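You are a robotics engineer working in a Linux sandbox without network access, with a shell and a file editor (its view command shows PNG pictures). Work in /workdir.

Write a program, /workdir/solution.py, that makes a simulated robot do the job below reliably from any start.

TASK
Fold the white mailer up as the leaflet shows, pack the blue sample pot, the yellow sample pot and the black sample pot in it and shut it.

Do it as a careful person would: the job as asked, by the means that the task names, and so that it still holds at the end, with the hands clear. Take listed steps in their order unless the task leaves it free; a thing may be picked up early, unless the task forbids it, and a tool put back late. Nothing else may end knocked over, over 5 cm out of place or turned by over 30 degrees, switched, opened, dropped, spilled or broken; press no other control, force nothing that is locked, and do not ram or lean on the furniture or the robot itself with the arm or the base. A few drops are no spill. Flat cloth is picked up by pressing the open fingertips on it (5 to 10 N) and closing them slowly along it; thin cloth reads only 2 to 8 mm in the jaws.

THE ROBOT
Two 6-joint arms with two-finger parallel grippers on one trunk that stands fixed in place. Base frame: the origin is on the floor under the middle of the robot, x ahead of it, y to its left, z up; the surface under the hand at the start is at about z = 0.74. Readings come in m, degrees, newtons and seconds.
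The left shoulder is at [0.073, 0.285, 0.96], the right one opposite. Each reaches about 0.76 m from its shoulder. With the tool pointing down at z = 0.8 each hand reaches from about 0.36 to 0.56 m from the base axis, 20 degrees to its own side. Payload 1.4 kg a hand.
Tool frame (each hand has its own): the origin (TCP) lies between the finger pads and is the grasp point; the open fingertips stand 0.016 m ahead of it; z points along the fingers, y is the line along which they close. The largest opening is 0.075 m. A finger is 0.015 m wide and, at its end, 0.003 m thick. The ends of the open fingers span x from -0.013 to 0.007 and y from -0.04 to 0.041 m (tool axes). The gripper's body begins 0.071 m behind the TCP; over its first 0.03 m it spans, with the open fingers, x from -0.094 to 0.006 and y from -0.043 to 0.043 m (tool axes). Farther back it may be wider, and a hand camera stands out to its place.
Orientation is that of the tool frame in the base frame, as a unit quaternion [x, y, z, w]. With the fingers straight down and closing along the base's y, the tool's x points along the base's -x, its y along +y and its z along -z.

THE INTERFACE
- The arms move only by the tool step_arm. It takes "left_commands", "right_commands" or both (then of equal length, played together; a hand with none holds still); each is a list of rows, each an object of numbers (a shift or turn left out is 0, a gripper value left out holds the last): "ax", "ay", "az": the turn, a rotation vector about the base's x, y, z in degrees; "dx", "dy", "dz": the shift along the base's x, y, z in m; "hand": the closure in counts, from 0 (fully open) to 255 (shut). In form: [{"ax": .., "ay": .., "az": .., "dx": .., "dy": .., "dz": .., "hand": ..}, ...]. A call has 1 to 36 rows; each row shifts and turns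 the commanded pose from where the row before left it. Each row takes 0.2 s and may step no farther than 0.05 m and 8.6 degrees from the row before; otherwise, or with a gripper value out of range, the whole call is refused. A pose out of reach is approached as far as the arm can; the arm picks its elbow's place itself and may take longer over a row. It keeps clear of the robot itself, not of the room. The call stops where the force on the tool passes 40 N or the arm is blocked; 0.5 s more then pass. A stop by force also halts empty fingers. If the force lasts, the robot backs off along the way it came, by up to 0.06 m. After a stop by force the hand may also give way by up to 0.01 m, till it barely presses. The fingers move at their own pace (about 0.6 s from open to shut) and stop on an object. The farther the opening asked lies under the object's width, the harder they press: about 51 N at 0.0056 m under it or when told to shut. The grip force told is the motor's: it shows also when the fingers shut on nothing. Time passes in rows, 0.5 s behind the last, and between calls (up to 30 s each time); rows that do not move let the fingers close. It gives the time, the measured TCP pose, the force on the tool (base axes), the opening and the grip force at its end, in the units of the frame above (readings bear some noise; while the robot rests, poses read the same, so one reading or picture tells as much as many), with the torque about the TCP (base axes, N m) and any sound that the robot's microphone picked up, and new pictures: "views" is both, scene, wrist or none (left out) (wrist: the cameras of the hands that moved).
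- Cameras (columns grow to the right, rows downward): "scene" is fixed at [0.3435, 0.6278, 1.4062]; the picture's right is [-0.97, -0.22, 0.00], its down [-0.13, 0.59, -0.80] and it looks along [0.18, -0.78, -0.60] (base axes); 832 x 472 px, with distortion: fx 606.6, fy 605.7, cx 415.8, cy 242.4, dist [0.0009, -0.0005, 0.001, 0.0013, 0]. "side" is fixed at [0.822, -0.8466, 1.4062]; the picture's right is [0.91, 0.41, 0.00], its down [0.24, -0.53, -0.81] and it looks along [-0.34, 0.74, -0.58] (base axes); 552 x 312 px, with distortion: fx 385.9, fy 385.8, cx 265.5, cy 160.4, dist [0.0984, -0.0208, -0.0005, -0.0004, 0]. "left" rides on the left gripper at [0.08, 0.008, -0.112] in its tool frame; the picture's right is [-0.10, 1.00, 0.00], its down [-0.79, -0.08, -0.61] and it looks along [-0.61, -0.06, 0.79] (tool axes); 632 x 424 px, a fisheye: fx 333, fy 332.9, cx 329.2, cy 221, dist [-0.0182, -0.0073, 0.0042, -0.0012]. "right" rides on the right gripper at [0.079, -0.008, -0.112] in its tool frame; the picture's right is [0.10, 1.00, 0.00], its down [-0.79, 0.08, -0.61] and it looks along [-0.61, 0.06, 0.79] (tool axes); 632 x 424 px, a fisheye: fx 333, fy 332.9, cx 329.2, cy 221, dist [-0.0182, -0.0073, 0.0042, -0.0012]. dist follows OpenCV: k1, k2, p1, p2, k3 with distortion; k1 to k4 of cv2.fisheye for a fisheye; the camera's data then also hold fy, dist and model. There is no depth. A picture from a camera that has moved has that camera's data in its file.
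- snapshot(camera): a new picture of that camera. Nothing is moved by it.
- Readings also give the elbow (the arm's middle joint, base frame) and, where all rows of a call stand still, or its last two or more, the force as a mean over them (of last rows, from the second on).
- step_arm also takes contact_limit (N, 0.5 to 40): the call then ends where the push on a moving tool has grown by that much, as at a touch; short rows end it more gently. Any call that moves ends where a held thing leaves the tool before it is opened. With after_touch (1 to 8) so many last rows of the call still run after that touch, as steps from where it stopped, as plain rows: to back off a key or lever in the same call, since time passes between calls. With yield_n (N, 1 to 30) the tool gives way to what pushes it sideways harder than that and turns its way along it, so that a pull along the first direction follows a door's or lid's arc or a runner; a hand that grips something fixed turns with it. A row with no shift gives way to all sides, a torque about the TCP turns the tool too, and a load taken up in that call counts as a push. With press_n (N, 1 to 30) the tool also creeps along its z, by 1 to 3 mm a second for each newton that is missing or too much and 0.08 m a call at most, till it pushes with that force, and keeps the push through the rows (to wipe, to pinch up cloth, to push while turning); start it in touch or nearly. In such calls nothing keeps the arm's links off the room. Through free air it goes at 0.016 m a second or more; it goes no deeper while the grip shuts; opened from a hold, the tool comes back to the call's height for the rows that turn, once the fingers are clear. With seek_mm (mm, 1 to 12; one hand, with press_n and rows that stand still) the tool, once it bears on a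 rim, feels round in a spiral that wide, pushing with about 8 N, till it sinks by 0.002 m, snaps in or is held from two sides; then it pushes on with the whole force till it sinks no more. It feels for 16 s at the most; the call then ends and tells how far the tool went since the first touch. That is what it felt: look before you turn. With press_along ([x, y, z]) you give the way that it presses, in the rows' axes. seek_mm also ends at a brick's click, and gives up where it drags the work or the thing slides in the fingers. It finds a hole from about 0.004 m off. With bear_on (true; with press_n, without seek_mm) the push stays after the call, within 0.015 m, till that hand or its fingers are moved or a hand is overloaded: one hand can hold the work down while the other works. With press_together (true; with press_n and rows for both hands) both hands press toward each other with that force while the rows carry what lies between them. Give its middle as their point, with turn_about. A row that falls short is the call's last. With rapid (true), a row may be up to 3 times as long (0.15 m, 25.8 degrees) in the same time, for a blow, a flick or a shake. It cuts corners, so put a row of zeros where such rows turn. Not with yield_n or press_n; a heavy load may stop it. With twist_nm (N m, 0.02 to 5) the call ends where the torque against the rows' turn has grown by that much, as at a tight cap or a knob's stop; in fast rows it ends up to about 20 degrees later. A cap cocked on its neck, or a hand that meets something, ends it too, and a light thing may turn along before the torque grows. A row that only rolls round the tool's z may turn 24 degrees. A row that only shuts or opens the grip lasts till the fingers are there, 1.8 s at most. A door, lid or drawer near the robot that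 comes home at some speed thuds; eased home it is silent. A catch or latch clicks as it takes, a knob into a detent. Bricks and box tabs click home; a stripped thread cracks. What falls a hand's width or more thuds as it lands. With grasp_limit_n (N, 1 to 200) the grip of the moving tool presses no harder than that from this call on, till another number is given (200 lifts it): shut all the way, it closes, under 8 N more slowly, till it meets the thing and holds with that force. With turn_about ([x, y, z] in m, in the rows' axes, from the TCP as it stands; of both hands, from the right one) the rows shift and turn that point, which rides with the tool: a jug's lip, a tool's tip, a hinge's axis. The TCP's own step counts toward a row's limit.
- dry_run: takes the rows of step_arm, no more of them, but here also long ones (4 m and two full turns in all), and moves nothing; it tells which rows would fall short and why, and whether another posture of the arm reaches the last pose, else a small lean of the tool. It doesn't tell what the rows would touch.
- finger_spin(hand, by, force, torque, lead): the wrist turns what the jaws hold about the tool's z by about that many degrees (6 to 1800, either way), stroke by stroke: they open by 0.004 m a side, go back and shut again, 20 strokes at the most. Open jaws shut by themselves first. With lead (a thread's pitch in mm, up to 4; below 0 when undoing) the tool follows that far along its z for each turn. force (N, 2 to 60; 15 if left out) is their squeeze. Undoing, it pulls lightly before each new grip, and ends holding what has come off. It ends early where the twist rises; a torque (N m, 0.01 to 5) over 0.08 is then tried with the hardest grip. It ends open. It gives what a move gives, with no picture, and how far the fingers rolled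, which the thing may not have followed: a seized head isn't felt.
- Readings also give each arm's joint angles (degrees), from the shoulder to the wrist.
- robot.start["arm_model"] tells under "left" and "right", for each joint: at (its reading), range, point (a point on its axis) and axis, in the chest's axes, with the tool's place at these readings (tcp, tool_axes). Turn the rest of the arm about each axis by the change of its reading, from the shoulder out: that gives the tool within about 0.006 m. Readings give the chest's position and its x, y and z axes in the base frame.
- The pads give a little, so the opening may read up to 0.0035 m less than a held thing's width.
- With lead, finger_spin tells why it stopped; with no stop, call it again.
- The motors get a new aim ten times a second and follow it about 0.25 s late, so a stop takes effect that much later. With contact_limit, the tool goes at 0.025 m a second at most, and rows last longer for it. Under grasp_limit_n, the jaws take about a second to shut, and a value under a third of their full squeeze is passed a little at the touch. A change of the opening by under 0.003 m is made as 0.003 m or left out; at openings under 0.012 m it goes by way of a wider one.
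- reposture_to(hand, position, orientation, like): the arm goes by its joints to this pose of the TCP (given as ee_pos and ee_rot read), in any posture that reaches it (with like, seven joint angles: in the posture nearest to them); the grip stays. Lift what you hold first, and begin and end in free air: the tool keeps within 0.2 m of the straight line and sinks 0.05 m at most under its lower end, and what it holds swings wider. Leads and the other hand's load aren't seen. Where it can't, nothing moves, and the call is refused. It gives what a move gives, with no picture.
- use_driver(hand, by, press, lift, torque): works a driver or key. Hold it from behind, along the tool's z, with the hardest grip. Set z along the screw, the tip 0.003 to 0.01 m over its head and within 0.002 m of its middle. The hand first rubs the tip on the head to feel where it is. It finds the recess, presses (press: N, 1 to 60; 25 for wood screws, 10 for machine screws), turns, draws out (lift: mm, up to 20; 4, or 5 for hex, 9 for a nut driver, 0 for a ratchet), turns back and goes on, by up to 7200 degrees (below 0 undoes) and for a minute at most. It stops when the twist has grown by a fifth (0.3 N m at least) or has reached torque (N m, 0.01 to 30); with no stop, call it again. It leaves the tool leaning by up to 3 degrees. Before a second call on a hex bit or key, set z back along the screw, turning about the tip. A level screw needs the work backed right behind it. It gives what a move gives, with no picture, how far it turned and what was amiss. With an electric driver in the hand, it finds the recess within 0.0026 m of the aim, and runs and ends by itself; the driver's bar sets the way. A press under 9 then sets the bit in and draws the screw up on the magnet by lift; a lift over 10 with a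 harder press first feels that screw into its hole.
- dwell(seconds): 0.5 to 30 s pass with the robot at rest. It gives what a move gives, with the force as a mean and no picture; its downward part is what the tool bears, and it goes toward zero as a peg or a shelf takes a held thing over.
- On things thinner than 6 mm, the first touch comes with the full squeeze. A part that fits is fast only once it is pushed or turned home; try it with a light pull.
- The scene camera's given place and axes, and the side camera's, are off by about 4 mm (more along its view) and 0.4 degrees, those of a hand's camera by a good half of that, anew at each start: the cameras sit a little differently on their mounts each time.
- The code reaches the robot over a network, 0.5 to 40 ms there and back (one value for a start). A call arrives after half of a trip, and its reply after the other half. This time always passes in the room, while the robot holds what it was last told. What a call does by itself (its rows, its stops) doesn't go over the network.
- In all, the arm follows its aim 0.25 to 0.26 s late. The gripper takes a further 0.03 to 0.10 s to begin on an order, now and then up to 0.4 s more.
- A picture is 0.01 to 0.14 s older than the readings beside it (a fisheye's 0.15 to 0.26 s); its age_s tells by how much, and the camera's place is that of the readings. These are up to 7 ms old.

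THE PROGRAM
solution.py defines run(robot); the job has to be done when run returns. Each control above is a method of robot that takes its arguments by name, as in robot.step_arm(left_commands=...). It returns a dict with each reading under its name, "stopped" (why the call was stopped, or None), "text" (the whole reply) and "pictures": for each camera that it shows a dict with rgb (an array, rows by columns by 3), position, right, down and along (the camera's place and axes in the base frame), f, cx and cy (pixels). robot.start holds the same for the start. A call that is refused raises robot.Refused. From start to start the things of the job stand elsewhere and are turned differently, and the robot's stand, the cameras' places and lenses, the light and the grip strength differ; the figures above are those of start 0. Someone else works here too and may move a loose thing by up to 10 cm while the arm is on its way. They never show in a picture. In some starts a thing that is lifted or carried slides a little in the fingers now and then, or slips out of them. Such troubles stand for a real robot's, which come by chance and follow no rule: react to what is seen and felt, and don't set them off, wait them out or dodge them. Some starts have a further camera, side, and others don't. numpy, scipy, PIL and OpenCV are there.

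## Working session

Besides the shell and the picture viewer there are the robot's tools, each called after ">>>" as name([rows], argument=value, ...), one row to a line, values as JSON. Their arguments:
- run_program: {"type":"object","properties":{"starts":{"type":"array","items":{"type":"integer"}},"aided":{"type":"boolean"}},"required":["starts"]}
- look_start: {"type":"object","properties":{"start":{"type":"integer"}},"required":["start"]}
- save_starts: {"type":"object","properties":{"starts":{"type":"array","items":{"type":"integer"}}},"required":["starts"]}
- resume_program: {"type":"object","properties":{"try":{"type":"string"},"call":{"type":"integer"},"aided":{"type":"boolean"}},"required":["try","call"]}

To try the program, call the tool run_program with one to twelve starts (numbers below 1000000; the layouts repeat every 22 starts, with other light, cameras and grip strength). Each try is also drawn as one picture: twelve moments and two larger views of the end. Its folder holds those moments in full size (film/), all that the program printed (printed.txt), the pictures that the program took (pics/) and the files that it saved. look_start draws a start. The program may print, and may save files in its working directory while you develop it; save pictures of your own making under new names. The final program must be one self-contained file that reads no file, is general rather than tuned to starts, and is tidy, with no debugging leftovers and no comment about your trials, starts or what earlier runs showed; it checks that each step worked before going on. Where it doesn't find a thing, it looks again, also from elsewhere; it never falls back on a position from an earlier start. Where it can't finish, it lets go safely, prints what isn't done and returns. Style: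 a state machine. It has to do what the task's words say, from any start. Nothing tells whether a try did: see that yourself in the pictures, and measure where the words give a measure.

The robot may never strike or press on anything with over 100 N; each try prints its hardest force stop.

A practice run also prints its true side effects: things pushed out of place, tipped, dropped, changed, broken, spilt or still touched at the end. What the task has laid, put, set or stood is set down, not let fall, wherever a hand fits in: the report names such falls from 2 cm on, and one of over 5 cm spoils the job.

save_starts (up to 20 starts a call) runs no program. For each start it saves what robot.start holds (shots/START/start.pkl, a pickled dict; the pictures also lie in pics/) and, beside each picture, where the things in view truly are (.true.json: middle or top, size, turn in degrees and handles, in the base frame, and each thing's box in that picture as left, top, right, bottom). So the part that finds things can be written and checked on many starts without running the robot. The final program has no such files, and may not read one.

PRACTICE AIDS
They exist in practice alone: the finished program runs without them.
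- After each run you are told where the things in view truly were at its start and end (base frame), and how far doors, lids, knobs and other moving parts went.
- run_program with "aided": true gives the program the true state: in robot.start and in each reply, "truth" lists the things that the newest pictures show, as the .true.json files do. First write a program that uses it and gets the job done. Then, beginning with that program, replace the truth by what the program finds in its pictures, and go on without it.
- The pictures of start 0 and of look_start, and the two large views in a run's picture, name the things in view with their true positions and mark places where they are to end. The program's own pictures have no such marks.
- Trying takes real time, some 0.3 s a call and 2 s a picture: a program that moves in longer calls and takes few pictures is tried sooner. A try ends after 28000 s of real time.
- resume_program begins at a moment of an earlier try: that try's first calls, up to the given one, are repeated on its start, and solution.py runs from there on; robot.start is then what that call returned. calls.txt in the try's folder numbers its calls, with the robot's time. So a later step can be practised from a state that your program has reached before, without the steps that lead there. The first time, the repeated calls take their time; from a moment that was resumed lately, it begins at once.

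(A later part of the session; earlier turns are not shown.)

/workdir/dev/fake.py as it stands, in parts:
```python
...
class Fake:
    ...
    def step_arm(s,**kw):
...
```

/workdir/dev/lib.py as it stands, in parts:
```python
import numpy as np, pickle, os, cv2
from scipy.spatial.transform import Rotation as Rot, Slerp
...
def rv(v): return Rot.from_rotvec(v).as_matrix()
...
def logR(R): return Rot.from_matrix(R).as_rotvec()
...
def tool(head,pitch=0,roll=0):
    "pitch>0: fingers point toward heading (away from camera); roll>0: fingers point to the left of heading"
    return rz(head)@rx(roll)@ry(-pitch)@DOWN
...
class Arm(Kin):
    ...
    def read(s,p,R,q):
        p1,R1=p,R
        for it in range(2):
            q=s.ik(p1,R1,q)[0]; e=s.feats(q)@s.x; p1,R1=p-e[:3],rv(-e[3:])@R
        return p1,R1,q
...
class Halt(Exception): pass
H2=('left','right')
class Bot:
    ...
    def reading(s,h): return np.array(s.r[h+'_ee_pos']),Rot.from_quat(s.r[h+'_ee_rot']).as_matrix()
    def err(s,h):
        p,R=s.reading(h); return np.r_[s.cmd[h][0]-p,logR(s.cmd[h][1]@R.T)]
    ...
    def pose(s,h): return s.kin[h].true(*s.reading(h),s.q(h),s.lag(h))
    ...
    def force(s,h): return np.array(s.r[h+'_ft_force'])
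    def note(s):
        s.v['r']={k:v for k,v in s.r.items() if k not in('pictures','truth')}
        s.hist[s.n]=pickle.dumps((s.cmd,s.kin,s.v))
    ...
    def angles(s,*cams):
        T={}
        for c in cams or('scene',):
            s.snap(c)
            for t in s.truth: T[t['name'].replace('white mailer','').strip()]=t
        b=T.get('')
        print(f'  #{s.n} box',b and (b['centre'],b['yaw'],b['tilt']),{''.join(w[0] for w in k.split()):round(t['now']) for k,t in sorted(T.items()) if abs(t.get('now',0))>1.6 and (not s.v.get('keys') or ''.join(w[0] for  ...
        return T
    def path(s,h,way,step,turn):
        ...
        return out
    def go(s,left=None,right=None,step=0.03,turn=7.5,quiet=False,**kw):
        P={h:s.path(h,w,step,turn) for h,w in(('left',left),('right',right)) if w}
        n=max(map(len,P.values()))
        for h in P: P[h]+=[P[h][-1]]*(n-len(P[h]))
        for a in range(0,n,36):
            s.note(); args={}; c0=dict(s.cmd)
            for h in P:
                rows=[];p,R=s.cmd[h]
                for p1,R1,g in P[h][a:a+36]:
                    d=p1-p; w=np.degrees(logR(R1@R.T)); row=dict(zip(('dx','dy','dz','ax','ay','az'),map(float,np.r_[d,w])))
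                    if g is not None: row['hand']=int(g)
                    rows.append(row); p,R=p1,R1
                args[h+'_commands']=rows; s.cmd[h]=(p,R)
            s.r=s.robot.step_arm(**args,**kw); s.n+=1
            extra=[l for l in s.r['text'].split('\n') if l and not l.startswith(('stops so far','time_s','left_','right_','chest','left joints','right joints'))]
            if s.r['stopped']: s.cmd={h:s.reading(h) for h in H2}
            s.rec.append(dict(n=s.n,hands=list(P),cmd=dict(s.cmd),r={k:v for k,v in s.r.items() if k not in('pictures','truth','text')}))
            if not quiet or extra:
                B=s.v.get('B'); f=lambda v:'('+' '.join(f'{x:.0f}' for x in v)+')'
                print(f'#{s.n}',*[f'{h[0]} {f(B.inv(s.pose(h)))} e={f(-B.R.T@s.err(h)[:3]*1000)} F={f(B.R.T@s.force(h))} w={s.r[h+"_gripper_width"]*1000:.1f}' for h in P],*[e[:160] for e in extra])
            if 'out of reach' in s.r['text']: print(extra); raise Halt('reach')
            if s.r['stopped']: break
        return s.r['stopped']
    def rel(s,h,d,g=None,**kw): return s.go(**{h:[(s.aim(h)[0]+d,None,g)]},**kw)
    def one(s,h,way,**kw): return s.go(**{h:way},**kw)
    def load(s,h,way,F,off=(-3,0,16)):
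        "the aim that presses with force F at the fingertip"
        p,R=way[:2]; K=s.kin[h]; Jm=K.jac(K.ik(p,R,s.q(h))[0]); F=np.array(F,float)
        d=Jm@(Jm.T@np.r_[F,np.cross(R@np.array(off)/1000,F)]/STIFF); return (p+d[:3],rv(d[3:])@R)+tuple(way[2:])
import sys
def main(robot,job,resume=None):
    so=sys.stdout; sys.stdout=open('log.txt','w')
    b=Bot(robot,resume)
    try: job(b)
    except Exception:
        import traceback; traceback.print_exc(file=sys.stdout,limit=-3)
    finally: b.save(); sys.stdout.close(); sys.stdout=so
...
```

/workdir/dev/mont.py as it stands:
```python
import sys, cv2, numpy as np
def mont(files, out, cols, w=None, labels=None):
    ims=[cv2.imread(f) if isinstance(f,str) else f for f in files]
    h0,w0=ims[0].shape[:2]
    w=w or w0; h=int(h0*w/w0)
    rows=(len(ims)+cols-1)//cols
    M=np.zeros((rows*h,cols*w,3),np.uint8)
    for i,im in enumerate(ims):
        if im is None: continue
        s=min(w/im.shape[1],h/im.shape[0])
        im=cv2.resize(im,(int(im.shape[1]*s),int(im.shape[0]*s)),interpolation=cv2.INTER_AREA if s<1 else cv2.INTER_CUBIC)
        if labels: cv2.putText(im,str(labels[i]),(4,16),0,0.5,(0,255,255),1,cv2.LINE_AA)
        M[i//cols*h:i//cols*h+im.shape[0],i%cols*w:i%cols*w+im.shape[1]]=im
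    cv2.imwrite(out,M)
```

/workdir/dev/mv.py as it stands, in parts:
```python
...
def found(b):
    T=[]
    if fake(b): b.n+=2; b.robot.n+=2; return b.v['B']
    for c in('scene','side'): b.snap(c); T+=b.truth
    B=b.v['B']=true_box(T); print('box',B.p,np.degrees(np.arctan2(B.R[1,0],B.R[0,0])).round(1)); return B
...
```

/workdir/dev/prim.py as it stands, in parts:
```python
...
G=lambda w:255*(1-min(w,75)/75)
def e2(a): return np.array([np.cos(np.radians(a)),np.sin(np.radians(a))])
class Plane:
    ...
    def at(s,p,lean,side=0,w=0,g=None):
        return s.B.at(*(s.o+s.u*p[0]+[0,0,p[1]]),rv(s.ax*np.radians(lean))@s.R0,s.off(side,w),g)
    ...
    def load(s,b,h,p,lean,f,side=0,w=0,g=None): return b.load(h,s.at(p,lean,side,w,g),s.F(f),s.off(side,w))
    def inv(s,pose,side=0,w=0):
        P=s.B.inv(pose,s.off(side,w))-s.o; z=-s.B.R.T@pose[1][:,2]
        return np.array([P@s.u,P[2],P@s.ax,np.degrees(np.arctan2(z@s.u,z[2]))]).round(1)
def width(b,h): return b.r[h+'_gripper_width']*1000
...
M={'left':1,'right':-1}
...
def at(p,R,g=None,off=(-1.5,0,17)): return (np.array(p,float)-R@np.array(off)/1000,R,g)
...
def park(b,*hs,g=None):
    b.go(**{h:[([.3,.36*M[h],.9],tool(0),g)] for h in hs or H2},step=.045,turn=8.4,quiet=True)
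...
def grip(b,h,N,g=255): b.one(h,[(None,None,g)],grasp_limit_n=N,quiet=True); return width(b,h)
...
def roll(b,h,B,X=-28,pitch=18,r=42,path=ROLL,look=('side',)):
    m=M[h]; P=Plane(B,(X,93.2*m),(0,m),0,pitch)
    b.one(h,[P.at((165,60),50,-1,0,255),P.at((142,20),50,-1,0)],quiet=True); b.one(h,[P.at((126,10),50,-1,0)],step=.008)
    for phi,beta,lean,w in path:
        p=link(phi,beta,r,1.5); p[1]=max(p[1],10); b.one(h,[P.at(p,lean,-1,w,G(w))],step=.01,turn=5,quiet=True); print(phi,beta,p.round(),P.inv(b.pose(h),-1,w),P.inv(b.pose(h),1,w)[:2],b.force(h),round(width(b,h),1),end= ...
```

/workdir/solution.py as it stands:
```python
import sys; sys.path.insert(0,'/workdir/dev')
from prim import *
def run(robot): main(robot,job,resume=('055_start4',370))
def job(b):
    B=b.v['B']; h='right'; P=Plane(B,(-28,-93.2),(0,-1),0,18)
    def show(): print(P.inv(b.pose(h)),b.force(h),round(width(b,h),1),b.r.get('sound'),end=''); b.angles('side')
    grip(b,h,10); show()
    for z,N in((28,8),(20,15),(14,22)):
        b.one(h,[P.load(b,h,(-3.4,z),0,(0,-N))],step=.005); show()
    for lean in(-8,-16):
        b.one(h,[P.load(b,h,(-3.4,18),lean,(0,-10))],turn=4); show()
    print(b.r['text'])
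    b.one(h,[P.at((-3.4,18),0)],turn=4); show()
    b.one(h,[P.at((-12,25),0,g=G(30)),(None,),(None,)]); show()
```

```bash
cd /workdir; python3 dev/v.py -k side,right -c 5 -w 320
```

```text
/workdir/runs/056_start4
[-4.1 34.7  5.4  0.2] [-1.7 -1.4  5.5] 9.2 None  #372 box ([0.384, 0.009, 0.741], -87.0, 0) {'fw': 89, 'rbe': 90, 'rfe': 90, 'riw': 123, 'row': 90, 'rwt': 54}
#373 r (-23 -88 35) e=(22 12 25) F=(-0 -0 8) w=8.9
[-4.7 33.9  4.2  0.2] [-0.3 -0.2  8.4] 8.9 None  #374 box ([0.384, 0.008, 0.741], -87.0, 0) {'fw': 89, 'rbe': 90, 'rfe': 90, 'riw': 121, 'row': 90, 'rwt': 57}
#375 r (-23 -89 23) e=(38 22 38) F=(-1 -3 17) w=8.9
[-4.6 22.   3.5 -0.1] [-1.3 -2.6 17. ] 8.9 None  #376 box ([0.384, 0.008, 0.741], -87.0, 0) {'bw': 89, 'fw': 89, 'rbe': 90, 'rfe': 90, 'riw': 120, 'row': 90, 'rwt': 60}
#377 r (-26 -89 6) e=(53 31 44) F=(-0 -0 21) w=8.9
[-3.9  4.5  0.5 -0.5] [ 0.  -0.3 21.4] 8.9 None  #378 box ([0.384, 0.008, 0.741], -87.0, 0) {'bw': 89, 'fw': 89, 'rbe': 90, 'rfe': 90, 'riw': 117, 'row': 90, 'rwt': 63}
#379 r (-25 -91 11) e=(22 8 14) F=(-1 -4 3) w=10.7
[-2.1  9.4  2.3 -6.2] [-1.1 -4.5  2.9] 10.7 None  #380 box ([0.384, 0.009, 0.743], -87.0, 1) {'bw': 89, 'fw': 89, 'rbe': 90, 'rfe': 90, 'riw': 117, 'row': 90, 'rwt': 63}
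#381 r (-22 -91 16) e=(21 0 20) F=(-2 -12 3) w=15.5 the right forearm leant on something, up to 13 N
[ -1.6  14.4   4.8 -12.7] [ -1.8 -11.9   2.7] 15.5 None  #382 box ([0.386, 0.009, 0.745], -87.0, 3) {'bw': 89, 'fw': 89, 'rbe': 90, 'rfe': 90, 'riw': 117, 'row': 90, 'rwt': 63}
time_s: 589.7
left_ee_pos: [0.3864, 0.0986, 0.7757]
left_ee_rot: [-0.063, 0.933, 0.005, 0.353]
left_ft_force: [-4.0, 4.4, 26.1]
left_torque: [-0.93, 0.43, 0.07]
left_gripper_width: 0.0022
left_finger_force: 51.0
left_joint angles: [39.4, 26.2, 0.0, 131.8, -10.3, 117.4, 39.1]
left_elbow: [0.1651, 0.213, 1.197]
right_ee_pos: [0.355, -0.0695, 0.7721]
right_ee_rot: [-0.022, 0.984, -0.081, 0.157]
right_ft_force: [-1.8, -11.9, 2.7]
right_torque: [1.22, -0.48, 0.3]
right_gripper_width: 0.0155
right_finger_force: 12.1
right_joint angles: [42.3, 36.7, 0.0, 105.6, 30.0, 108.9, 38.5]
right_elbow: [0.1912, -0.1801, 1.172]
right joints allow a turn about the tool's z of: [80.0, -10.0]
the right forearm leant on something, up to 13 N
chest position: [-0.0004, -0.0002, 0.9599]
chest axes: [[1.0, 0.0, 0.0006], [0.0, 1.0, 0.0002], [-0.0006, -0.0002, 1.0]]
#383 r (-26 -88 15) e=(1 1 -4) F=(6 4 -0) w=9.2 the right forearm leant on something, up to 10 N
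[-4.9 13.9  1.3 -0.6] [ 5.7  4.7 -0.1] 9.2 None  #384 box ([0.384, 0.01, 0.742], -88.0, 1) {'fw': 89, 'rbe': 90, 'rfe': 90, 'riw': 121, 'row': 90, 'rwt': 58}
#385 r (-23 -80 28) e=(3 2 1) F=(1 0 -2) w=30.3
[-13.7  26.    3.7   0.1] [ 1.1  0.5 -1.7] 30.3 None  #386 box ([0.384, 0.01, 0.742], -88.0, 0) {'fw': 89, 'rbe': 89, 'rfe': 89, 'riw': 108, 'row': 88, 'rwt': 47}
```

```bash
cd /workdir; cut -c1-210 runs/044_start4/log.txt | head -40; tail -22 runs/044_start4/solution.py | cut -c1-220
```

```text
#111 r (4 -213 44) e=(2 -1 2) F=(-0 -1 2) w=54.8
  #112 box ([0.429, -0.015, 0.741], -93.0, 0) {'riw': 14, 'row': 29, 'rwt': 1}
40 20 [78. 83.] [79.9 80.4 -0.5 44.9] [-1.  2.] 54.800000000000004 0.1 [ 1.8 -0.9 -1.2]  #114 box ([0.429, -0.015, 0.741], -93.0, 0) {'riw': 14, 'row': 39, 'rwt': 1}
55 30 [ 46. 103.] [ 49.8 100.1   0.4  44.4] [-4.  4.] 54.800000000000004 0.0 [ 2.8 -1.4 -0.9]  #116 box ([0.429, -0.015, 0.741], -93.0, 0) {'riw': 17, 'row': 56, 'rwt': 3}
70 45 [  6. 109.] [  5.5 107.4  -1.1  41.5] [-3.  5.] 54.800000000000004 0.1 [ 2.4 -1.7 -0.7]  #118 box ([0.429, -0.015, 0.741], -93.0, 0) {'riw': 20, 'row': 77, 'rwt': 6}
82 65 [-29.  97.] [-30.6 101.9  -1.5  38. ] [-2.  2.] 54.800000000000004 0.1 [-5.4 -2.6  1.9]  #120 box ([0.429, -0.015, 0.741], -93.0, 0) {'riw': 20, 'row': 98, 'rwt': 6}
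88 85 [-46.  77.] [-50.   86.    2.5  31.5] [ 1. -5.] 54.800000000000004 0.4 [-5.9 -3.4  2.1]  #122 box ([0.429, -0.015, 0.741], -93.0, 0) {'riw': 20, 'row': 113, 'rwt': 5}
90 105 [-48.  59.] [-52.8  63.2   3.1  24.1] [ 4. -8.] 50.0 0.3 [-2.7 -1.4  1.7]  #124 box ([0.429, -0.015, 0.741], -93.0, 0) {'riw': 18, 'row': 127, 'rwt': 4}
90 125 [-43.  44.] [-45.9  45.5   4.6  17.2] [ 6. -9.] 44.0 0.2 [-1.9 -0.5  1.7]  #126 box ([0.429, -0.015, 0.741], -93.0, 0) {'riw': 14, 'row': 138, 'rwt': 2}
90 145 [-33.  31.] [-33.4  33.1   4.4   9.9] [  6. -10.] 32.9 0.2 [-3.9 -2.9  4.1]  #128 box ([0.429, -0.015, 0.741], -93.0, 0) {'riw': 14, 'row': 138, 'rwt': 1}
90 162 [-22.  24.] [-22.6  25.    6.3   5.2] [  7. -11.] 21.8 0.1 [-1.4  0.1  3.6]  #130 box ([0.429, -0.015, 0.741], -93.0, 0) {'riw': 14, 'row': 138, 'rwt': 1}
90 180 [-8. 20.] [-7.5 18.3  6.2  1.4] [ 6. -9.] 9.6 0.0 [-0.7 -0.6  2.7]  #132 box ([0.429, -0.015, 0.741], -93.0, 0) {'riw': 14, 'row': 122}
90 180 [-8. 20.] [-0.5 16.3  3.2  0.2] [ 0. -6.] 3.3 0.0 [-1.8 -1.3  1. ]  #134 box ([0.429, -0.015, 0.741], -93.0, 0) {'riw': 13, 'row': 106}
#135 r (5 -108 17) e=(-0 -11 -1) F=(2 -2 1) w=40.3
  #136 box ([0.429, -0.015, 0.741], -93.0, 0) {'riw': 13, 'row': 124}
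#137 r (1 -100 116) e=(-0 -5 -5) F=(-1 -2 -3) w=40.3
  #139 box ([0.429, -0.015, 0.741], -93.0, 0) {'riw': 13, 'row': 92, 'rwt': 1}
import sys; sys.path.insert(0,'/workdir/dev')
from prim import *
def run(robot): main(robot,job,resume=('043_start4',110))
def job(b):
    B=b.v['B']; h='right'; P=Plane(B,(0,-93.2),(0,-1),0,12)
    b.one(h,[P.at(link(40,12,110),42,-1,55,G(55)),P.at(link(29,16,85,14),45,-1,55),P.at(link(29,16,44,10),45,-1,55)]); b.angles(h)
    bias=np.zeros(2)
    for f,be,l,w,n in((40,20,45,55,4),(55,30,45,55,4),(70,45,42,55,4),(82,65,38,55,3),(88,85,30,55,2),(90,105,22,50,1.5),(90,125,15,44,1.5),(90,145,8,33,1.5),(90,162,3,22,1.5),(90,180,0,9,1.5),(90,180,0,3,1.5)):
        p=link(f,be,44,n); b.one(h,[P.at(p+bias,l,-1,w,G(w))],step=.01,quiet=True); q=P.inv(b.pose(h),-1,width(b,h)); bias+=.7*(p-q[:2])
        print(f,be,p.round(),q,bias.round(),width(b,h),b.r[h+'_finger_force'],b.force(h),end=''); b.angles(h)
    b.one(h,[b.pose(h)+(G(40),),(None,),(None,)]); b.angles(h)
    b.one(h,[P.at((0,120),0,0,0)]); b.angles(h,'side')
```

```bash
cd /workdir; cat >> dev/prim.py <<'E'
def link2(phi,wt,iw,r,n=1.5): return np.array([0,1.5])+63*e2(phi)+6.9*e2(phi+wt)+r*e2(phi+wt+iw)+n*e2(phi+wt+iw-90)
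E
cat > solution.py <<'E'
import sys; sys.path.insert(0,'/workdir/dev')
from prim import *
def run(robot): main(robot,job,resume=('055_start4',353))
def job(b):
    B=b.v['B']; h='right'; P=Plane(B,(-28,-93.2),(0,-1),0,18)
    def show(): w=width(b,h); print(P.inv(b.pose(h),-1,w),P.inv(b.pose(h),1,w)[:2],b.force(h),round(w,1),end=''); b.angles('side')
    for phi,wt,iw,r,lean,w,N in((84,9,32,24,50,45,0),(90,15,33,13,50,36,1),(90,45,35,12,45,29,3),(90,70,35,12,35,26,4),(90,92,38,13,20,21,5),(90,92,60,18,8,18,5),(90,92,88,26,0,10,5)):
        p=link2(phi,wt,iw,r); b.one(h,[P.load(b,h,p,lean,(0,-N),-1,w,G(w))],step=.006,turn=4,quiet=True); print(p.round(),end=' '); show()
    grip(b,h,20); show()
    for z,N in((28,12),(18,20)):
        b.one(h,[P.load(b,h,(-3.4,z),0,(0,-N))],step=.005); show()
    b.one(h,[P.at((-3.4,25),0)],step=.005); show()
    b.one(h,[P.at((-12,25),0,g=G(30)),(None,),(None,)]); show()
E
python3 dev/fake.py 4
```

```text
calls 377 ok
```

>>> resume_program(try="055_start4", call=353, aided=true)

```text
start 4: the program ran to its end; ended at 589 s after 24 calls; force stops 1, the hardest at 40 N; side effects: sample box left back ear is still touched; sample box right inner is still touched; sample box left front ear is still touched; sample box flap is still touched; picture: runs/057_start4/film.png
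truly, at the start (base frame, m): white mailer middle [0.427, -0.021, 0.741], turned -105.0 degrees; blue sample pot middle [0.575, 0.373, 0.752], turned 164.0 degrees; white mailer inside top [0.431, -0.022, 0.743], turned -105.0 degrees; yellow sample pot middle [0.455, -0.353, 0.752], turned 140.0 degrees; black sample pot middle [0.515, -0.263, 0.752], turned 137.0 degrees; white mailer right inner wall middle [0.377, -0.209, 0.741], turned to 0.0 degrees (shut 90.0, open 0.0); white mailer right wall top middle [0.386, -0.176, 0.741], turned to 0.0 degrees (shut 90.0, open 0.0); white mailer left front ear middle [0.369, 0.116, 0.741], turned to -0.0 degrees (shut 90.0, open 0.0); white mailer right outer wall middle [0.395, -0.142, 0.741], turned to 0.0 degrees (shut 90.0, open 0.0); white mailer right front ear middle [0.308, -0.111, 0.741], turned to -0.0 degrees (shut 90.0, open 0.0); white mailer front wall middle [0.338, 0.003, 0.741], turned to 0.0 degrees (shut 90.0, open 0.0); white mailer right back ear middle [0.486, -0.158, 0.741], turned to 0.0 degrees (shut 90.0, open 0.0); white mailer left outer wall middle [0.459, 0.1, 0.741], turned to 0.0 degrees (shut 90.0, open 0.0); white mailer left wall top middle [0.468, 0.133, 0.741], turned to 0.0 degrees (shut 90.0, open 0.0); white mailer left inner wall middle [0.477, 0.166, 0.741], turned to 0.0 degrees (shut 90.0, open 0.0); white mailer back wall middle [0.517, -0.045, 0.741], turned to -0.0 degrees (shut 90.0, open 0.0)
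truly, at the end (base frame, m): white mailer middle [0.387, 0.014, 0.741], turned -86.0 degrees; blue sample pot middle [0.575, 0.373, 0.752], turned 164.0 degrees; white mailer inside top [0.391, 0.014, 0.743], turned -86.0 degrees; yellow sample pot middle [0.455, -0.353, 0.752], turned 140.0 degrees; black sample pot middle [0.363, -0.425, 0.752], turned 110.0 degrees; white mailer right front ear middle [0.359, -0.079, 0.772], turned to 89.5 degrees (shut 90.0, open 0.0); white mailer left back ear middle [0.415, 0.105, 0.772], turned to 92.1 degrees (shut 90.0, open 0.0); white mailer right inner wall middle [0.392, -0.061, 0.775], turned to 58.8 degrees (shut 90.0, open 0.0); white mailer right outer wall middle [0.394, -0.08, 0.773], turned to 89.0 degrees (shut 90.0, open 0.0); white mailer right wall top middle [0.394, -0.077, 0.804], turned to 98.0 degrees (shut 90.0, open 0.0); white mailer left front ear middle [0.346, 0.102, 0.772], turned to 87.1 degrees (shut 90.0, open 0.0); white mailer left outer wall middle [0.378, 0.139, 0.742], turned to 0.2 degrees (shut 90.0, open 0.0); white mailer right back ear middle [0.428, -0.073, 0.772], turned to 89.5 degrees (shut 90.0, open 0.0); white mailer left wall top middle [0.375, 0.173, 0.742], turned to -0.8 degrees (shut 90.0, open 0.0); white mailer front wall middle [0.325, 0.009, 0.773], turned to 88.8 degrees (shut 90.0, open 0.0); white mailer back wall middle [0.449, 0.018, 0.773], turned to 89.1 degrees (shut 90.0, open 0.0)
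truly, parts that move: white mailer right inner wall turns from 90 (shut) to 0 (open) degrees: 0 at the start, 0 to 60.5 on the way, 58.8 at the end; white mailer right wall top turns from 90 (shut) to 0 (open) degrees: 0 at the start, -0.1 to 99.7 on the way, 98 at the end; white mailer left front ear turns from 90 (shut) to 0 (open) degrees: -0 at the start, -0 to 88.2 on the way, 87.1 at the end; white mailer right outer wall turns from 90 (shut) to 0 (open) degrees: 0 at the start, 0 to 90.4 on the way, 89 at the end; white mailer right front ear turns from 90 (shut) to 0 (open) degrees: -0 at the start, -0 to 90 on the way, 89.5 at the end; white mailer front wall turns from 90 (shut) to 0 (open) degrees: 0 at the start, 0 to 88.8 on the way, 88.8 at the end; white mailer right back ear turns from 90 (shut) to 0 (open) degrees: 0 at the start, 0 to 90.2 on the way, 89.5 at the end; white mailer left outer wall turns from 90 (shut) to 0 (open) degrees: 0 at the start, 0 to 0.2 on the way, 0.2 at the end
```

```bash
cd /workdir; python3 dev/v.py -k side,right -c 6 -w 260
```

```text
/workdir/runs/057_start4
[-6. 92.] [ -8.9 100.8   2.6  51.6] [19.4 65.6] [ 0.1 -2.6  6.4] 45.1  #355 box ([0.384, 0.009, 0.741], -87.0, 0) {'rbe': 90, 'rfe': 89, 'riw': 39, 'row': 78, 'rwt': 9}
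[-10.  81.] [-12.7  89.5   4.1  51.8] [ 9.9 61.1] [ 1.3 -2.   5.3] 36.3  #357 box ([0.384, 0.009, 0.741], -87.0, 0) {'rbe': 90, 'rfe': 89, 'riw': 37, 'row': 87, 'rwt': 8}
[-16.  73.] [-16.2  79.5   4.5  46.5] [ 3.9 58.4] [ 0.  -1.8  5.4] 29.2  #359 box ([0.384, 0.009, 0.741], -87.0, 0) {'bw': 89, 'rbe': 90, 'rfe': 90, 'riw': 46, 'row': 90, 'rwt': 19}
[-18.  65.] [-19.1  69.5   4.1  36.2] [ 0.6 55.2] [-0.4 -2.2  4.5] 24.4  #361 box ([0.384, 0.009, 0.741], -87.0, 0) {'bw': 89, 'rbe': 90, 'rfe': 90, 'riw': 48, 'row': 90, 'rwt': 48}
#362 r (-21 -83 64) e=(0 0 0) F=(-1 -0 2) w=20.4 stopped in row 2 (right hand): the held thing left the tool; the commanded pose is now the measured one
[-18.  57.] [-19.5  68.2   5.6  31.1] [-2.  57.7] [-0.9 -0.2  1.6] 20.4  #363 box ([0.389, 0.01, 0.744], -88.0, 2) {'bw': 89, 'rbe': 90, 'rfe': 90, 'riw': 44, 'row': 90, 'rwt': 63}
#364 r (-19 -82 64) e=(0 0 0) F=(-0 -0 2) w=17.8 stopped in row 3 (right hand): the held thing left the tool; the commanded pose is now the measured one
[-17.  49.] [-19.5  65.9   7.6  22.7] [-3. 59.] [-0.4 -0.1  2. ] 17.8  #365 box ([0.389, 0.012, 0.743], -87.0, 2) {'bw': 89, 'rbe': 90, 'rfe': 90, 'riw': 39, 'row': 90, 'rwt': 74}
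[-8. 38.] [-15.5  58.    7.9   1.6] [-4.  57.7] [-4.9 -3.8 16.5] 11.5  #367 box ([0.388, 0.013, 0.743], -87.0, 1) {'bw': 89, 'rbe': 90, 'rfe': 90, 'riw': 52, 'row': 90, 'rwt': 100}
[-14.4  57.8   8.2   1.5] [-4.  57.5] [-3.7 -4.  17.2] 10.4  #369 box ([0.388, 0.013, 0.743], -87.0, 1) {'bw': 89, 'rbe': 90, 'rfe': 90, 'riw': 60, 'row': 90, 'rwt': 99}
#370 r (-20 -84 54) e=(34 22 54) F=(-6 -4 31) w=10.4
[-14.8  52.1   6.9   1. ] [-4.4 51.9] [-5.6 -4.2 30.8] 10.4  #371 box ([0.387, 0.014, 0.742], -86.0, 0) {'bw': 89, 'rbe': 90, 'rfe': 90, 'riw': 60, 'row': 90, 'rwt': 99}
#372 r (-17 -83 59) e=(0 0 0) F=(0 -1 2) w=11.1 stopped in row 6 (right hand): the force on the tool passed its limit at 40 N (the readings are from after the stop); the commanded pose is now the measured one
[-15.8  57.3  10.3   1.1] [-4.7 57.1] [ 0.2 -0.8  1.6] 11.1  #373 box ([0.387, 0.014, 0.742], -86.0, 0) {'bw': 89, 'rbe': 90, 'rfe': 90, 'riw': 60, 'row': 90, 'rwt': 99}
#374 r (-17 -82 57) e=(9 6 30) F=(-4 -3 24) w=11.1
[-16.8  55.5   9.8   1.4] [-5.7 55.3] [-4.  -3.  24.5] 11.1  #375 box ([0.387, 0.014, 0.742], -86.0, 0) {'bw': 89, 'rbe': 90, 'rfe': 90, 'riw': 60, 'row': 90, 'rwt': 99}
#376 r (-25 -78 24) e=(2 3 -2) F=(1 -1 3) w=30.0
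[-30.4  23.2   2.    0.7] [-0.4 22.8] [ 0.8 -1.   3.2] 30.0  #377 box ([0.387, 0.014, 0.741], -86.0, 0) {'bw': 89, 'fw': 89, 'rbe': 90, 'rfe': 90, 'riw': 59, 'row': 89, 'rwt': 98}
```

```bash
cd /workdir; cat > solution.py <<'E'
import sys; sys.path.insert(0,'/workdir/dev')
from prim import *
def run(robot): main(robot,job,resume=('057_start4',377))
def job(b):
    B=found(b); h='right'; P=Plane(B,(-28,-93.2),(0,-1),0,18)
    def show(): w=width(b,h); print(P.inv(b.pose(h),-1,w),P.inv(b.pose(h),1,w)[:2],b.force(h),round(w,1),[k for k in b.r if 'sound' in k],end=''); b.angles('side')
    b.one('left',[b.load('left',b.pose('left'),[0,0,-10])])
    for w in(20,14,9):
        b.one(h,[P.load(b,h,(1.5,22),0,(0,-2),1,w,G(w)),(None,)],step=.006); show()
    grip(b,h,30); show()
    b.one(h,[P.load(b,h,(-3.4,14),0,(0,-14))],step=.005); show()
    b.one(h,[P.at((-3.4,20),0)],step=.005); show()
    b.one(h,[P.at((-10,25),0,g=G(30)),(None,),(None,)]); show()
E
python3 dev/fake.py 4
```

```text
calls 394 ok
```

>>> resume_program(try="057_start4", call=377, aided=true)

```text
start 4: the program ran to its end; ended at 601 s after 17 calls; force stops 1, the hardest at 40 N; side effects: sample box left front ear is still touched; sample box left back ear is still touched; sample box right inner is still touched; sample box flap is still touched; picture: runs/058_start4/film.png
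truly, at the start (base frame, m): white mailer middle [0.427, -0.021, 0.741], turned -105.0 degrees; blue sample pot middle [0.575, 0.373, 0.752], turned 164.0 degrees; white mailer inside top [0.431, -0.022, 0.743], turned -105.0 degrees; yellow sample pot middle [0.455, -0.353, 0.752], turned 140.0 degrees; black sample pot middle [0.515, -0.263, 0.752], turned 137.0 degrees; white mailer right inner wall middle [0.377, -0.209, 0.741], turned to 0.0 degrees (shut 90.0, open 0.0); white mailer right wall top middle [0.386, -0.176, 0.741], turned to 0.0 degrees (shut 90.0, open 0.0); white mailer left front ear middle [0.369, 0.116, 0.741], turned to -0.0 degrees (shut 90.0, open 0.0); white mailer right outer wall middle [0.395, -0.142, 0.741], turned to 0.0 degrees (shut 90.0, open 0.0); white mailer right front ear middle [0.308, -0.111, 0.741], turned to -0.0 degrees (shut 90.0, open 0.0); white mailer front wall middle [0.338, 0.003, 0.741], turned to 0.0 degrees (shut 90.0, open 0.0); white mailer right back ear middle [0.486, -0.158, 0.741], turned to 0.0 degrees (shut 90.0, open 0.0); white mailer left outer wall middle [0.459, 0.1, 0.741], turned to 0.0 degrees (shut 90.0, open 0.0); white mailer left wall top middle [0.468, 0.133, 0.741], turned to 0.0 degrees (shut 90.0, open 0.0); white mailer left inner wall middle [0.477, 0.166, 0.741], turned to 0.0 degrees (shut 90.0, open 0.0); white mailer back wall middle [0.517, -0.045, 0.741], turned to -0.0 degrees (shut 90.0, open 0.0)
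truly, at the end (base frame, m): white mailer middle [0.387, 0.014, 0.741], turned -86.0 degrees; blue sample pot middle [0.575, 0.373, 0.752], turned 164.0 degrees; yellow sample pot middle [0.455, -0.353, 0.752], turned 140.0 degrees; black sample pot middle [0.363, -0.425, 0.752], turned 110.0 degrees; white mailer right front ear middle [0.359, -0.079, 0.772], turned to 89.4 degrees (shut 90.0, open 0.0); white mailer left back ear middle [0.415, 0.105, 0.772], turned to 92.2 degrees (shut 90.0, open 0.0); white mailer right inner wall middle [0.393, -0.061, 0.778], turned to 73.9 degrees (shut 90.0, open 0.0); white mailer right outer wall middle [0.394, -0.08, 0.773], turned to 88.4 degrees (shut 90.0, open 0.0); white mailer right wall top middle [0.394, -0.077, 0.805], turned to 82.2 degrees (shut 90.0, open 0.0); white mailer left front ear middle [0.346, 0.102, 0.772], turned to 87.2 degrees (shut 90.0, open 0.0); white mailer left outer wall middle [0.378, 0.139, 0.742], turned to 0.2 degrees (shut 90.0, open 0.0); white mailer right back ear middle [0.428, -0.073, 0.772], turned to 89.4 degrees (shut 90.0, open 0.0); white mailer left wall top middle [0.375, 0.173, 0.742], turned to -0.8 degrees (shut 90.0, open 0.0); white mailer front wall middle [0.325, 0.009, 0.773], turned to 88.8 degrees (shut 90.0, open 0.0); white mailer back wall middle [0.449, 0.019, 0.773], turned to 89.2 degrees (shut 90.0, open 0.0); white mailer left lid wing middle [0.446, 0.124, 0.865], turned to 0.9 degrees (shut 90.0, open 0.0)
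truly, parts that move: white mailer right inner wall turns from 90 (shut) to 0 (open) degrees: 0 at the start, 0 to 85.6 on the way, 73.9 at the end; white mailer right wall top turns from 90 (shut) to 0 (open) degrees: 0 at the start, 0 to 99.7 on the way, 82.2 at the end; white mailer left front ear turns from 90 (shut) to 0 (open) degrees: -0 at the start, -0 to 88.2 on the way, 87.2 at the end; white mailer right outer wall turns from 90 (shut) to 0 (open) degrees: 0 at the start, 0 to 90.4 on the way, 88.4 at the end; white mailer right front ear turns from 90 (shut) to 0 (open) degrees: -0 at the start, -0 to 90 on the way, 89.4 at the end; white mailer front wall turns from 90 (shut) to 0 (open) degrees: 0 at the start, 0 to 88.8 on the way, 88.8 at the end; white mailer right back ear turns from 90 (shut) to 0 (open) degrees: 0 at the start, 0 to 90 on the way, 89.4 at the end; white mailer left outer wall turns from 90 (shut) to 0 (open) degrees: 0 at the start, 0 to 0.2 on the way, 0.2 at the end
```

```bash
cd /workdir; python3 dev/v.py -k side,right -c 6 -w 260
```

```text
/workdir/runs/058_start4
box [0.387 0.014 0.74 ] 4.1
#380 l (23 86 30) e=(34 -23 36) F=(-1 2 15) w=2.2
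#381 r (-30 -83 24) e=(2 4 5) F=(-3 -2 7) w=22.6
[-21.7  22.2  -3.3   0.3] [ 0.9 22. ] [-3.2 -2.4  7.2] 22.6 []  #382 box ([0.387, 0.014, 0.741], -86.0, 0) {'bw': 89, 'fw': 89, 'rbe': 90, 'rfe': 90, 'riw': 67, 'row': 90, 'rwt': 94}
#383 r (-30 -83 24) e=(2 6 5) F=(-1 -0 8) w=22.6
[-21.4  22.7  -3.    0.3] [ 1.2 22.5] [-0.9 -0.1  7.7] 22.6 []  #384 box ([0.387, 0.014, 0.741], -86.0, 0) {'bw': 89, 'fw': 89, 'rbe': 90, 'rfe': 90, 'riw': 68, 'row': 90, 'rwt': 94}
#385 r (-30 -84 24) e=(2 8 5) F=(-2 -0 7) w=21.5
[-20.1  22.5  -2.9   0.6] [ 1.4 22.2] [-2.1 -0.4  7.2] 21.5 []  #386 box ([0.387, 0.014, 0.741], -86.0, 0) {'bw': 89, 'fw': 89, 'rbe': 90, 'rfe': 90, 'riw': 73, 'row': 89, 'rwt': 91}
[-19.7  22.5  -2.7   0.6] [ 1.  22.2] [-1.3 -1.6  7. ] 20.7 []  #388 box ([0.387, 0.014, 0.741], -86.0, 0) {'bw': 89, 'fw': 89, 'rbe': 90, 'rfe': 90, 'riw': 77, 'row': 90, 'rwt': 87}
#389 r (-32 -84 19) e=(29 24 39) F=(-5 -4 25) w=20.0
[-19.1  17.8  -5.1   0.5] [ 0.9 17.5] [-5.  -4.6 25.5] 20.0 []  #390 box ([0.387, 0.014, 0.741], -86.0, 0) {'bw': 89, 'fw': 89, 'rbe': 90, 'rfe': 90, 'riw': 81, 'row': 90, 'rwt': 84}
#391 r (-29 -84 24) e=(-2 4 2) F=(0 -2 8) w=18.9
[-18.2  22.5  -2.4   0.7] [ 0.7 22.2] [ 0.3 -1.5  8.3] 18.9 []  #392 box ([0.387, 0.014, 0.741], -86.0, 0) {'bw': 89, 'fw': 89, 'rbe': 90, 'rfe': 90, 'riw': 86, 'row': 90, 'rwt': 81}
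#393 r (-28 -80 23) e=(-1 3 -3) F=(-2 -1 2) w=30.0
[-28.   22.   -1.5   1. ] [ 2.  21.5] [-1.9 -1.4  2.1] 30.0 []  #394 box ([0.387, 0.014, 0.741], -86.0, 0) {'bw': 89, 'fw': 89, 'rbe': 89, 'rfe': 89, 'riw': 74, 'row': 88, 'rwt': 82}
```

```bash
cd /workdir; cat > solution.py <<'E'
import sys; sys.path.insert(0,'/workdir/dev')
from prim import *
def run(robot): main(robot,job,resume=('058_start4',394))
def job(b):
    B=b.v['B']; h='right'; P=Plane(B,(-28,-93.2),(0,-1),0,18)
    def show(): w=width(b,h); print(P.inv(b.pose(h),-1,w),P.inv(b.pose(h),1,w)[:2],b.force(h),round(w,1),end=''); b.angles('side')
    b.one(h,[P.at((1.5,12),0,1,30)],step=.006); show()
    b.one(h,[P.at((1.5,z),0,1,w,G(w)) for z,w in((14,24),(16,18),(18,12),(19,9))]+[(None,)],step=.006,grasp_limit_n=200); show()
    grip(b,h,20); show()
    b.one(h,[P.load(b,h,(-3.4,14),0,(0,-16))],step=.005); show()
    b.one(h,[P.at((-3.4,18),0)],step=.005); show()
    b.one(h,[P.at((-10,20),0,g=G(30)),(None,),(None,)]); show()
E
python3 dev/fake.py 4
```

```text
calls 406 ok
```

>>> resume_program(try="058_start4", call=394, aided=true)

```text
start 4: the program ran to its end; ended at 613 s after 12 calls; force stops 0; side effects: sample box left back ear is still touched; sample box flap is still touched; picture: runs/059_start4/film.png
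truly, at the start (base frame, m): white mailer middle [0.427, -0.021, 0.741], turned -105.0 degrees; blue sample pot middle [0.575, 0.373, 0.752], turned 164.0 degrees; white mailer inside top [0.431, -0.022, 0.743], turned -105.0 degrees; yellow sample pot middle [0.455, -0.353, 0.752], turned 140.0 degrees; black sample pot middle [0.515, -0.263, 0.752], turned 137.0 degrees; white mailer right inner wall middle [0.377, -0.209, 0.741], turned to 0.0 degrees (shut 90.0, open 0.0); white mailer right wall top middle [0.386, -0.176, 0.741], turned to 0.0 degrees (shut 90.0, open 0.0); white mailer left front ear middle [0.369, 0.116, 0.741], turned to -0.0 degrees (shut 90.0, open 0.0); white mailer right outer wall middle [0.395, -0.142, 0.741], turned to 0.0 degrees (shut 90.0, open 0.0); white mailer right front ear middle [0.308, -0.111, 0.741], turned to -0.0 degrees (shut 90.0, open 0.0); white mailer front wall middle [0.338, 0.003, 0.741], turned to 0.0 degrees (shut 90.0, open 0.0); white mailer right back ear middle [0.486, -0.158, 0.741], turned to 0.0 degrees (shut 90.0, open 0.0); white mailer left outer wall middle [0.459, 0.1, 0.741], turned to 0.0 degrees (shut 90.0, open 0.0); white mailer left wall top middle [0.468, 0.133, 0.741], turned to 0.0 degrees (shut 90.0, open 0.0); white mailer left inner wall middle [0.477, 0.166, 0.741], turned to 0.0 degrees (shut 90.0, open 0.0); white mailer back wall middle [0.517, -0.045, 0.741], turned to -0.0 degrees (shut 90.0, open 0.0)
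truly, at the end (base frame, m): white mailer middle [0.39, 0.014, 0.742], turned -85.0 degrees; blue sample pot middle [0.575, 0.373, 0.752], turned 164.0 degrees; yellow sample pot middle [0.455, -0.353, 0.752], turned 140.0 degrees; black sample pot middle [0.363, -0.425, 0.752], turned 110.0 degrees; white mailer right front ear middle [0.364, -0.079, 0.772], turned to 89.5 degrees (shut 90.0, open 0.0); white mailer left back ear middle [0.416, 0.106, 0.772], turned to 91.2 degrees (shut 90.0, open 0.0); white mailer right outer wall middle [0.399, -0.079, 0.773], turned to 89.6 degrees (shut 90.0, open 0.0); white mailer right inner wall middle [0.398, -0.072, 0.775], turned to 98.0 degrees (shut 90.0, open 0.0); white mailer left front ear middle [0.347, 0.102, 0.772], turned to 86.5 degrees (shut 90.0, open 0.0); white mailer right wall top middle [0.398, -0.076, 0.805], turned to 81.3 degrees (shut 90.0, open 0.0); white mailer left outer wall middle [0.378, 0.138, 0.742], turned to 0.2 degrees (shut 90.0, open 0.0); white mailer left wall top middle [0.375, 0.173, 0.742], turned to -0.8 degrees (shut 90.0, open 0.0); white mailer front wall middle [0.328, 0.008, 0.773], turned to 88.9 degrees (shut 90.0, open 0.0); white mailer left lid wing middle [0.444, 0.125, 0.865], turned to 0.9 degrees (shut 90.0, open 0.0); white mailer back wall middle [0.452, 0.02, 0.773], turned to 89.1 degrees (shut 90.0, open 0.0); white mailer left inner wall middle [0.372, 0.206, 0.752], turned to 19.7 degrees (shut 90.0, open 0.0)
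truly, parts that move: white mailer right inner wall turns from 90 (shut) to 0 (open) degrees: 0 at the start, 0 to 99.2 on the way, 98 at the end; white mailer right wall top turns from 90 (shut) to 0 (open) degrees: 0 at the start, 0 to 98 on the way, 81.3 at the end; white mailer left front ear turns from 90 (shut) to 0 (open) degrees: -0 at the start, -0 to 87.2 on the way, 86.5 at the end; white mailer right outer wall turns from 90 (shut) to 0 (open) degrees: 0 at the start, 0 to 90.3 on the way, 89.6 at the end; white mailer right front ear turns from 90 (shut) to 0 (open) degrees: -0 at the start, -0 to 89.9 on the way, 89.5 at the end; white mailer front wall turns from 90 (shut) to 0 (open) degrees: 0 at the start, 0 to 88.9 on the way, 88.9 at the end; white mailer right back ear turns from 90 (shut) to 0 (open) degrees: 0 at the start, 0 to 0 on the way, 0 at the end; white mailer left outer wall turns from 90 (shut) to 0 (open) degrees: 0 at the start, 0 to 0.2 on the way, 0.2 at the end
```

```bash
cd /workdir; python3 dev/v.py -k side,right -c 6 -w 260
```

```text
/workdir/runs/059_start4
#395 r (-27 -79 13) e=(-0 1 -1) F=(-2 -2 4) w=30.0
[-29.1  11.3  -0.5   0.5] [ 0.9 11.1] [-1.4 -1.9  3.9] 30.0  #396 box ([0.387, 0.014, 0.741], -86.0, 0) {'bw': 89, 'fw': 89, 'rfe': 90, 'riw': 71, 'row': 89, 'rwt': 88}
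#397 r (-25 -89 14) e=(0 0 0) F=(-2 -2 0) w=12.2 heard: click, click stopped in row 5 (right hand): the held thing left the tool; the commanded pose is now the measured one
[-10.7  13.    1.8  -0.8] [ 1.5 13.2] [-2.3 -2.5  0.1] 12.2  #398 box ([0.391, 0.014, 0.742], -85.0, 1) {'bw': 89, 'fw': 89, 'rfe': 90, 'riw': 99, 'row': 90, 'rwt': 80}
[-6.8 13.   2.5 -0.9] [ 2.1 13.1] [ 1.1  0.1 -0.3] 8.9  #400 box ([0.391, 0.014, 0.742], -85.0, 1) {'bw': 89, 'fw': 89, 'rfe': 90, 'riw': 99, 'row': 90, 'rwt': 81}
#401 r (-26 -90 12) e=(40 22 36) F=(-1 -0 18) w=8.9
[-8.  10.5  0.9 -0.6] [ 0.9 10.7] [-0.5 -0.4 17.8] 8.9  #402 box ([0.391, 0.015, 0.742], -85.0, 0) {'bw': 89, 'fw': 89, 'rfe': 90, 'riw': 99, 'row': 90, 'rwt': 81}
#403 r (-25 -92 14) e=(2 -1 -5) F=(0 -1 -0) w=8.9
[-6.1 12.8  1.6 -0.4] [ 2.8 12.9] [ 0.2 -0.7 -0.5] 8.9  #404 box ([0.39, 0.014, 0.742], -85.0, 0) {'bw': 89, 'fw': 89, 'rfe': 90, 'riw': 99, 'row': 90, 'rwt': 81}
#405 r (-27 -90 16) e=(-0 -6 -5) F=(2 0 -1) w=30.0
[-18.   14.2  -0.1  -0.8] [12.  14.5] [ 2.1  0.4 -0.9] 30.0  #406 box ([0.39, 0.014, 0.742], -85.0, 0) {'bw': 89, 'fw': 89, 'rfe': 90, 'riw': 98, 'row': 90, 'rwt': 81}
```

```bash
cd /workdir; python3 - <<'E'
s=open('dev/lib.py').read()
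a=s.index("    def go(s,left=None"); e=s.index("    def rel(s,h,d")
s=s[:a]+'''    def go(s,left=None,right=None,step=0.03,turn=7.5,quiet=False,**kw):
        P={h:s.path(h,w,step,turn) for h,w in(('left',left),('right',right)) if w}
        n=max(map(len,P.values()))
        for h in P: P[h]+=[P[h][-1]]*(n-len(P[h]))
        again=0
        while any(P.values()):
            s.note(); args={}; c0=dict(s.cmd)
            for h in P:
                rows=[];p,R=s.cmd[h]
                for p1,R1,g in P[h][:36]:
                    d=p1-p; w=np.degrees(logR(R1@R.T)); row=dict(zip(('dx','dy','dz','ax','ay','az'),map(float,np.r_[d,w])))
                    if g is not None: row['hand']=int(g)
                    rows.append(row); p,R=p1,R1
                args[h+'_commands']=rows; s.cmd[h]=(p,R)
            s.r=s.robot.step_arm(**args,**kw); s.n+=1
            extra=[l for l in s.r['text'].split('\\n') if l and not l.startswith(('stops so far','time_s','left_','right_','chest','left joints','right joints'))]
            s.v['clicks']=s.v.get('clicks',0)+sum(l.count('click') for l in extra if l.startswith('heard'))
            if s.r['stopped']: s.cmd={h:s.reading(h) for h in H2}
            s.rec.append(dict(n=s.n,hands=list(P),cmd=dict(s.cmd),r={k:v for k,v in s.r.items() if k not in('pictures','truth','text')}))
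            if not quiet or extra:
                B=s.v.get('B'); f=lambda v:'('+' '.join(f'{x:.0f}' for x in v)+')'
                print(f'#{s.n}',*[f'{h[0]} {f(B.inv(s.pose(h)))} e={f(-B.R.T@s.err(h)[:3]*1000)} F={f(B.R.T@s.force(h))} w={s.r[h+"_gripper_width"]*1000:.1f}' for h in P],*[e[:100] for e in extra])
            if 'out of reach' in s.r['text']: print(extra); raise Halt('reach')
            if s.r['stopped'] and 'left the tool' in s.r['text'] and again<4:
                again+=1; k=int(re.search(r'stopped in row (\\d+)',s.r['text'])[1])-1 if 'stopped in row' in s.r['text'] else len(rows)-1; m=len(next(iter(P.values())))
                P={h:P[h][k:] if h in P else [c0[h]+(None,)]*(m-k) for h in H2}; ts=np.linspace(0,1,5)[1:-1]
                P={h:[(s.cmd[h][0]+t*(w[0][0]-s.cmd[h][0]),rv(t*logR(w[0][1]@s.cmd[h][1].T))@s.cmd[h][1],None) for t in ts]+w for h,w in P.items()}; continue
            if s.r['stopped']: break
            P={h:w[36:] for h,w in P.items()}
        return s.r['stopped']
'''+s[e:]
s=s.replace('import numpy as np, pickle, os, cv2','import numpy as np, pickle, os, cv2, re')
open('dev/lib.py','w').write(s)
s=open('dev/prim.py').read()
s+='''def roll(b,h,B,X=-28,pitch=18,look='side'):
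    m=M[h]; P=Plane(B,(X,93.2*m),(0,m),0,pitch)
    def show(): w=width(b,h); print(P.inv(b.pose(h),-1,w),P.inv(b.pose(h),1,w)[:2],b.force(h),round(w,1),end=''); b.angles(look)
    def W(phi,wt,iw,r,lean,w,N=0): return P.load(b,h,link2(phi,wt,iw,r),lean,(0,-N),-1,w,G(w))
    b.one(h,[P.at((165,60),50,-1,0,255),P.at((142,20),50,-1,0)],quiet=True); b.one(h,[P.at((112,10),50,-1,0)],step=.008,quiet=True)
    b.one(h,[W(*a) for a in((25,5,22,42,50,0),(50,8,28,42,50,20),(75,9,32,36,50,45),(86,9,32,24,50,45),(90,15,33,13,50,36))],step=.012,quiet=True); show()
    for a in((90,45,35,12,45,29,2),(90,70,35,13,35,27,3),(90,88,38,16,22,25,3)): b.one(h,[W(*a)],step=.005,turn=3,quiet=True); show()
    b.one(h,[P.at((2,48),10,1,32,G(32)),P.at((2,30),0,1,32),P.at((2,11),0,1,32)],step=.006,turn=4,quiet=True); show(); n=b.v.get('clicks',0)
    b.one(h,[P.at((1.5,z),0,1,w,G(w)) for z,w in((13,24),(15,18),(17,12),(18,9))]+[(None,)],step=.006,grasp_limit_n=200); show()
    b.one(h,[P.at((-3.4,18),0,g=G(26)),(None,)],quiet=True); show(); b.one(h,[P.at((-3.4,100),0)],quiet=True); return b.v['clicks']-n
def hold_wall(b,h,B,X=25,pitch=42,N=14):
    w=lambda Z,g=None,out=0:B.at(X-out*np.sin(np.radians(pitch)),89.8*M[h],Z+out*np.cos(np.radians(pitch)),tool(0,pitch),(-1.5,0,17),g)
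    b.one(h,[w(28,G(35),75),w(28)+(.015,)],quiet=True); grip(b,h,40); b.one(h,[b.load(h,w(28),[0,0,-N])],step=.01,quiet=True); return w
'''
open('dev/prim.py','w').write(s)
E
cat > solution.py <<'E'
import sys; sys.path.insert(0,'/workdir/dev')
from prim import *
def run(robot): main(robot,job,resume=('059_start4',406))
def job(b):
    B=b.v['B']; h='right'; P=Plane(B,(-28,-93.2),(0,-1),0,18); b.v['keys']='bw fw row rwt riw low lwt liw'.split()
    b.one(h,[P.at((-3.4,100),0)],quiet=True); park(b,h)
    p,R=b.pose('left'); b.one('left',[(p,R,G(30)),(None,),(p-.075*R[:,2],R)],quiet=True); park(b,'left'); B=found(b); b.angles('side')
    w=hold_wall(b,'right',B); B=found(b)
    print(roll(b,'left',B,look='scene')); park(b,'left'); b.one(h,[w(28,G(30)),(None,),w(28,out=80)]); park(b,h); b.angles('side','scene')
E
python3 dev/fake.py 4
```

```text
calls 440 ok
```

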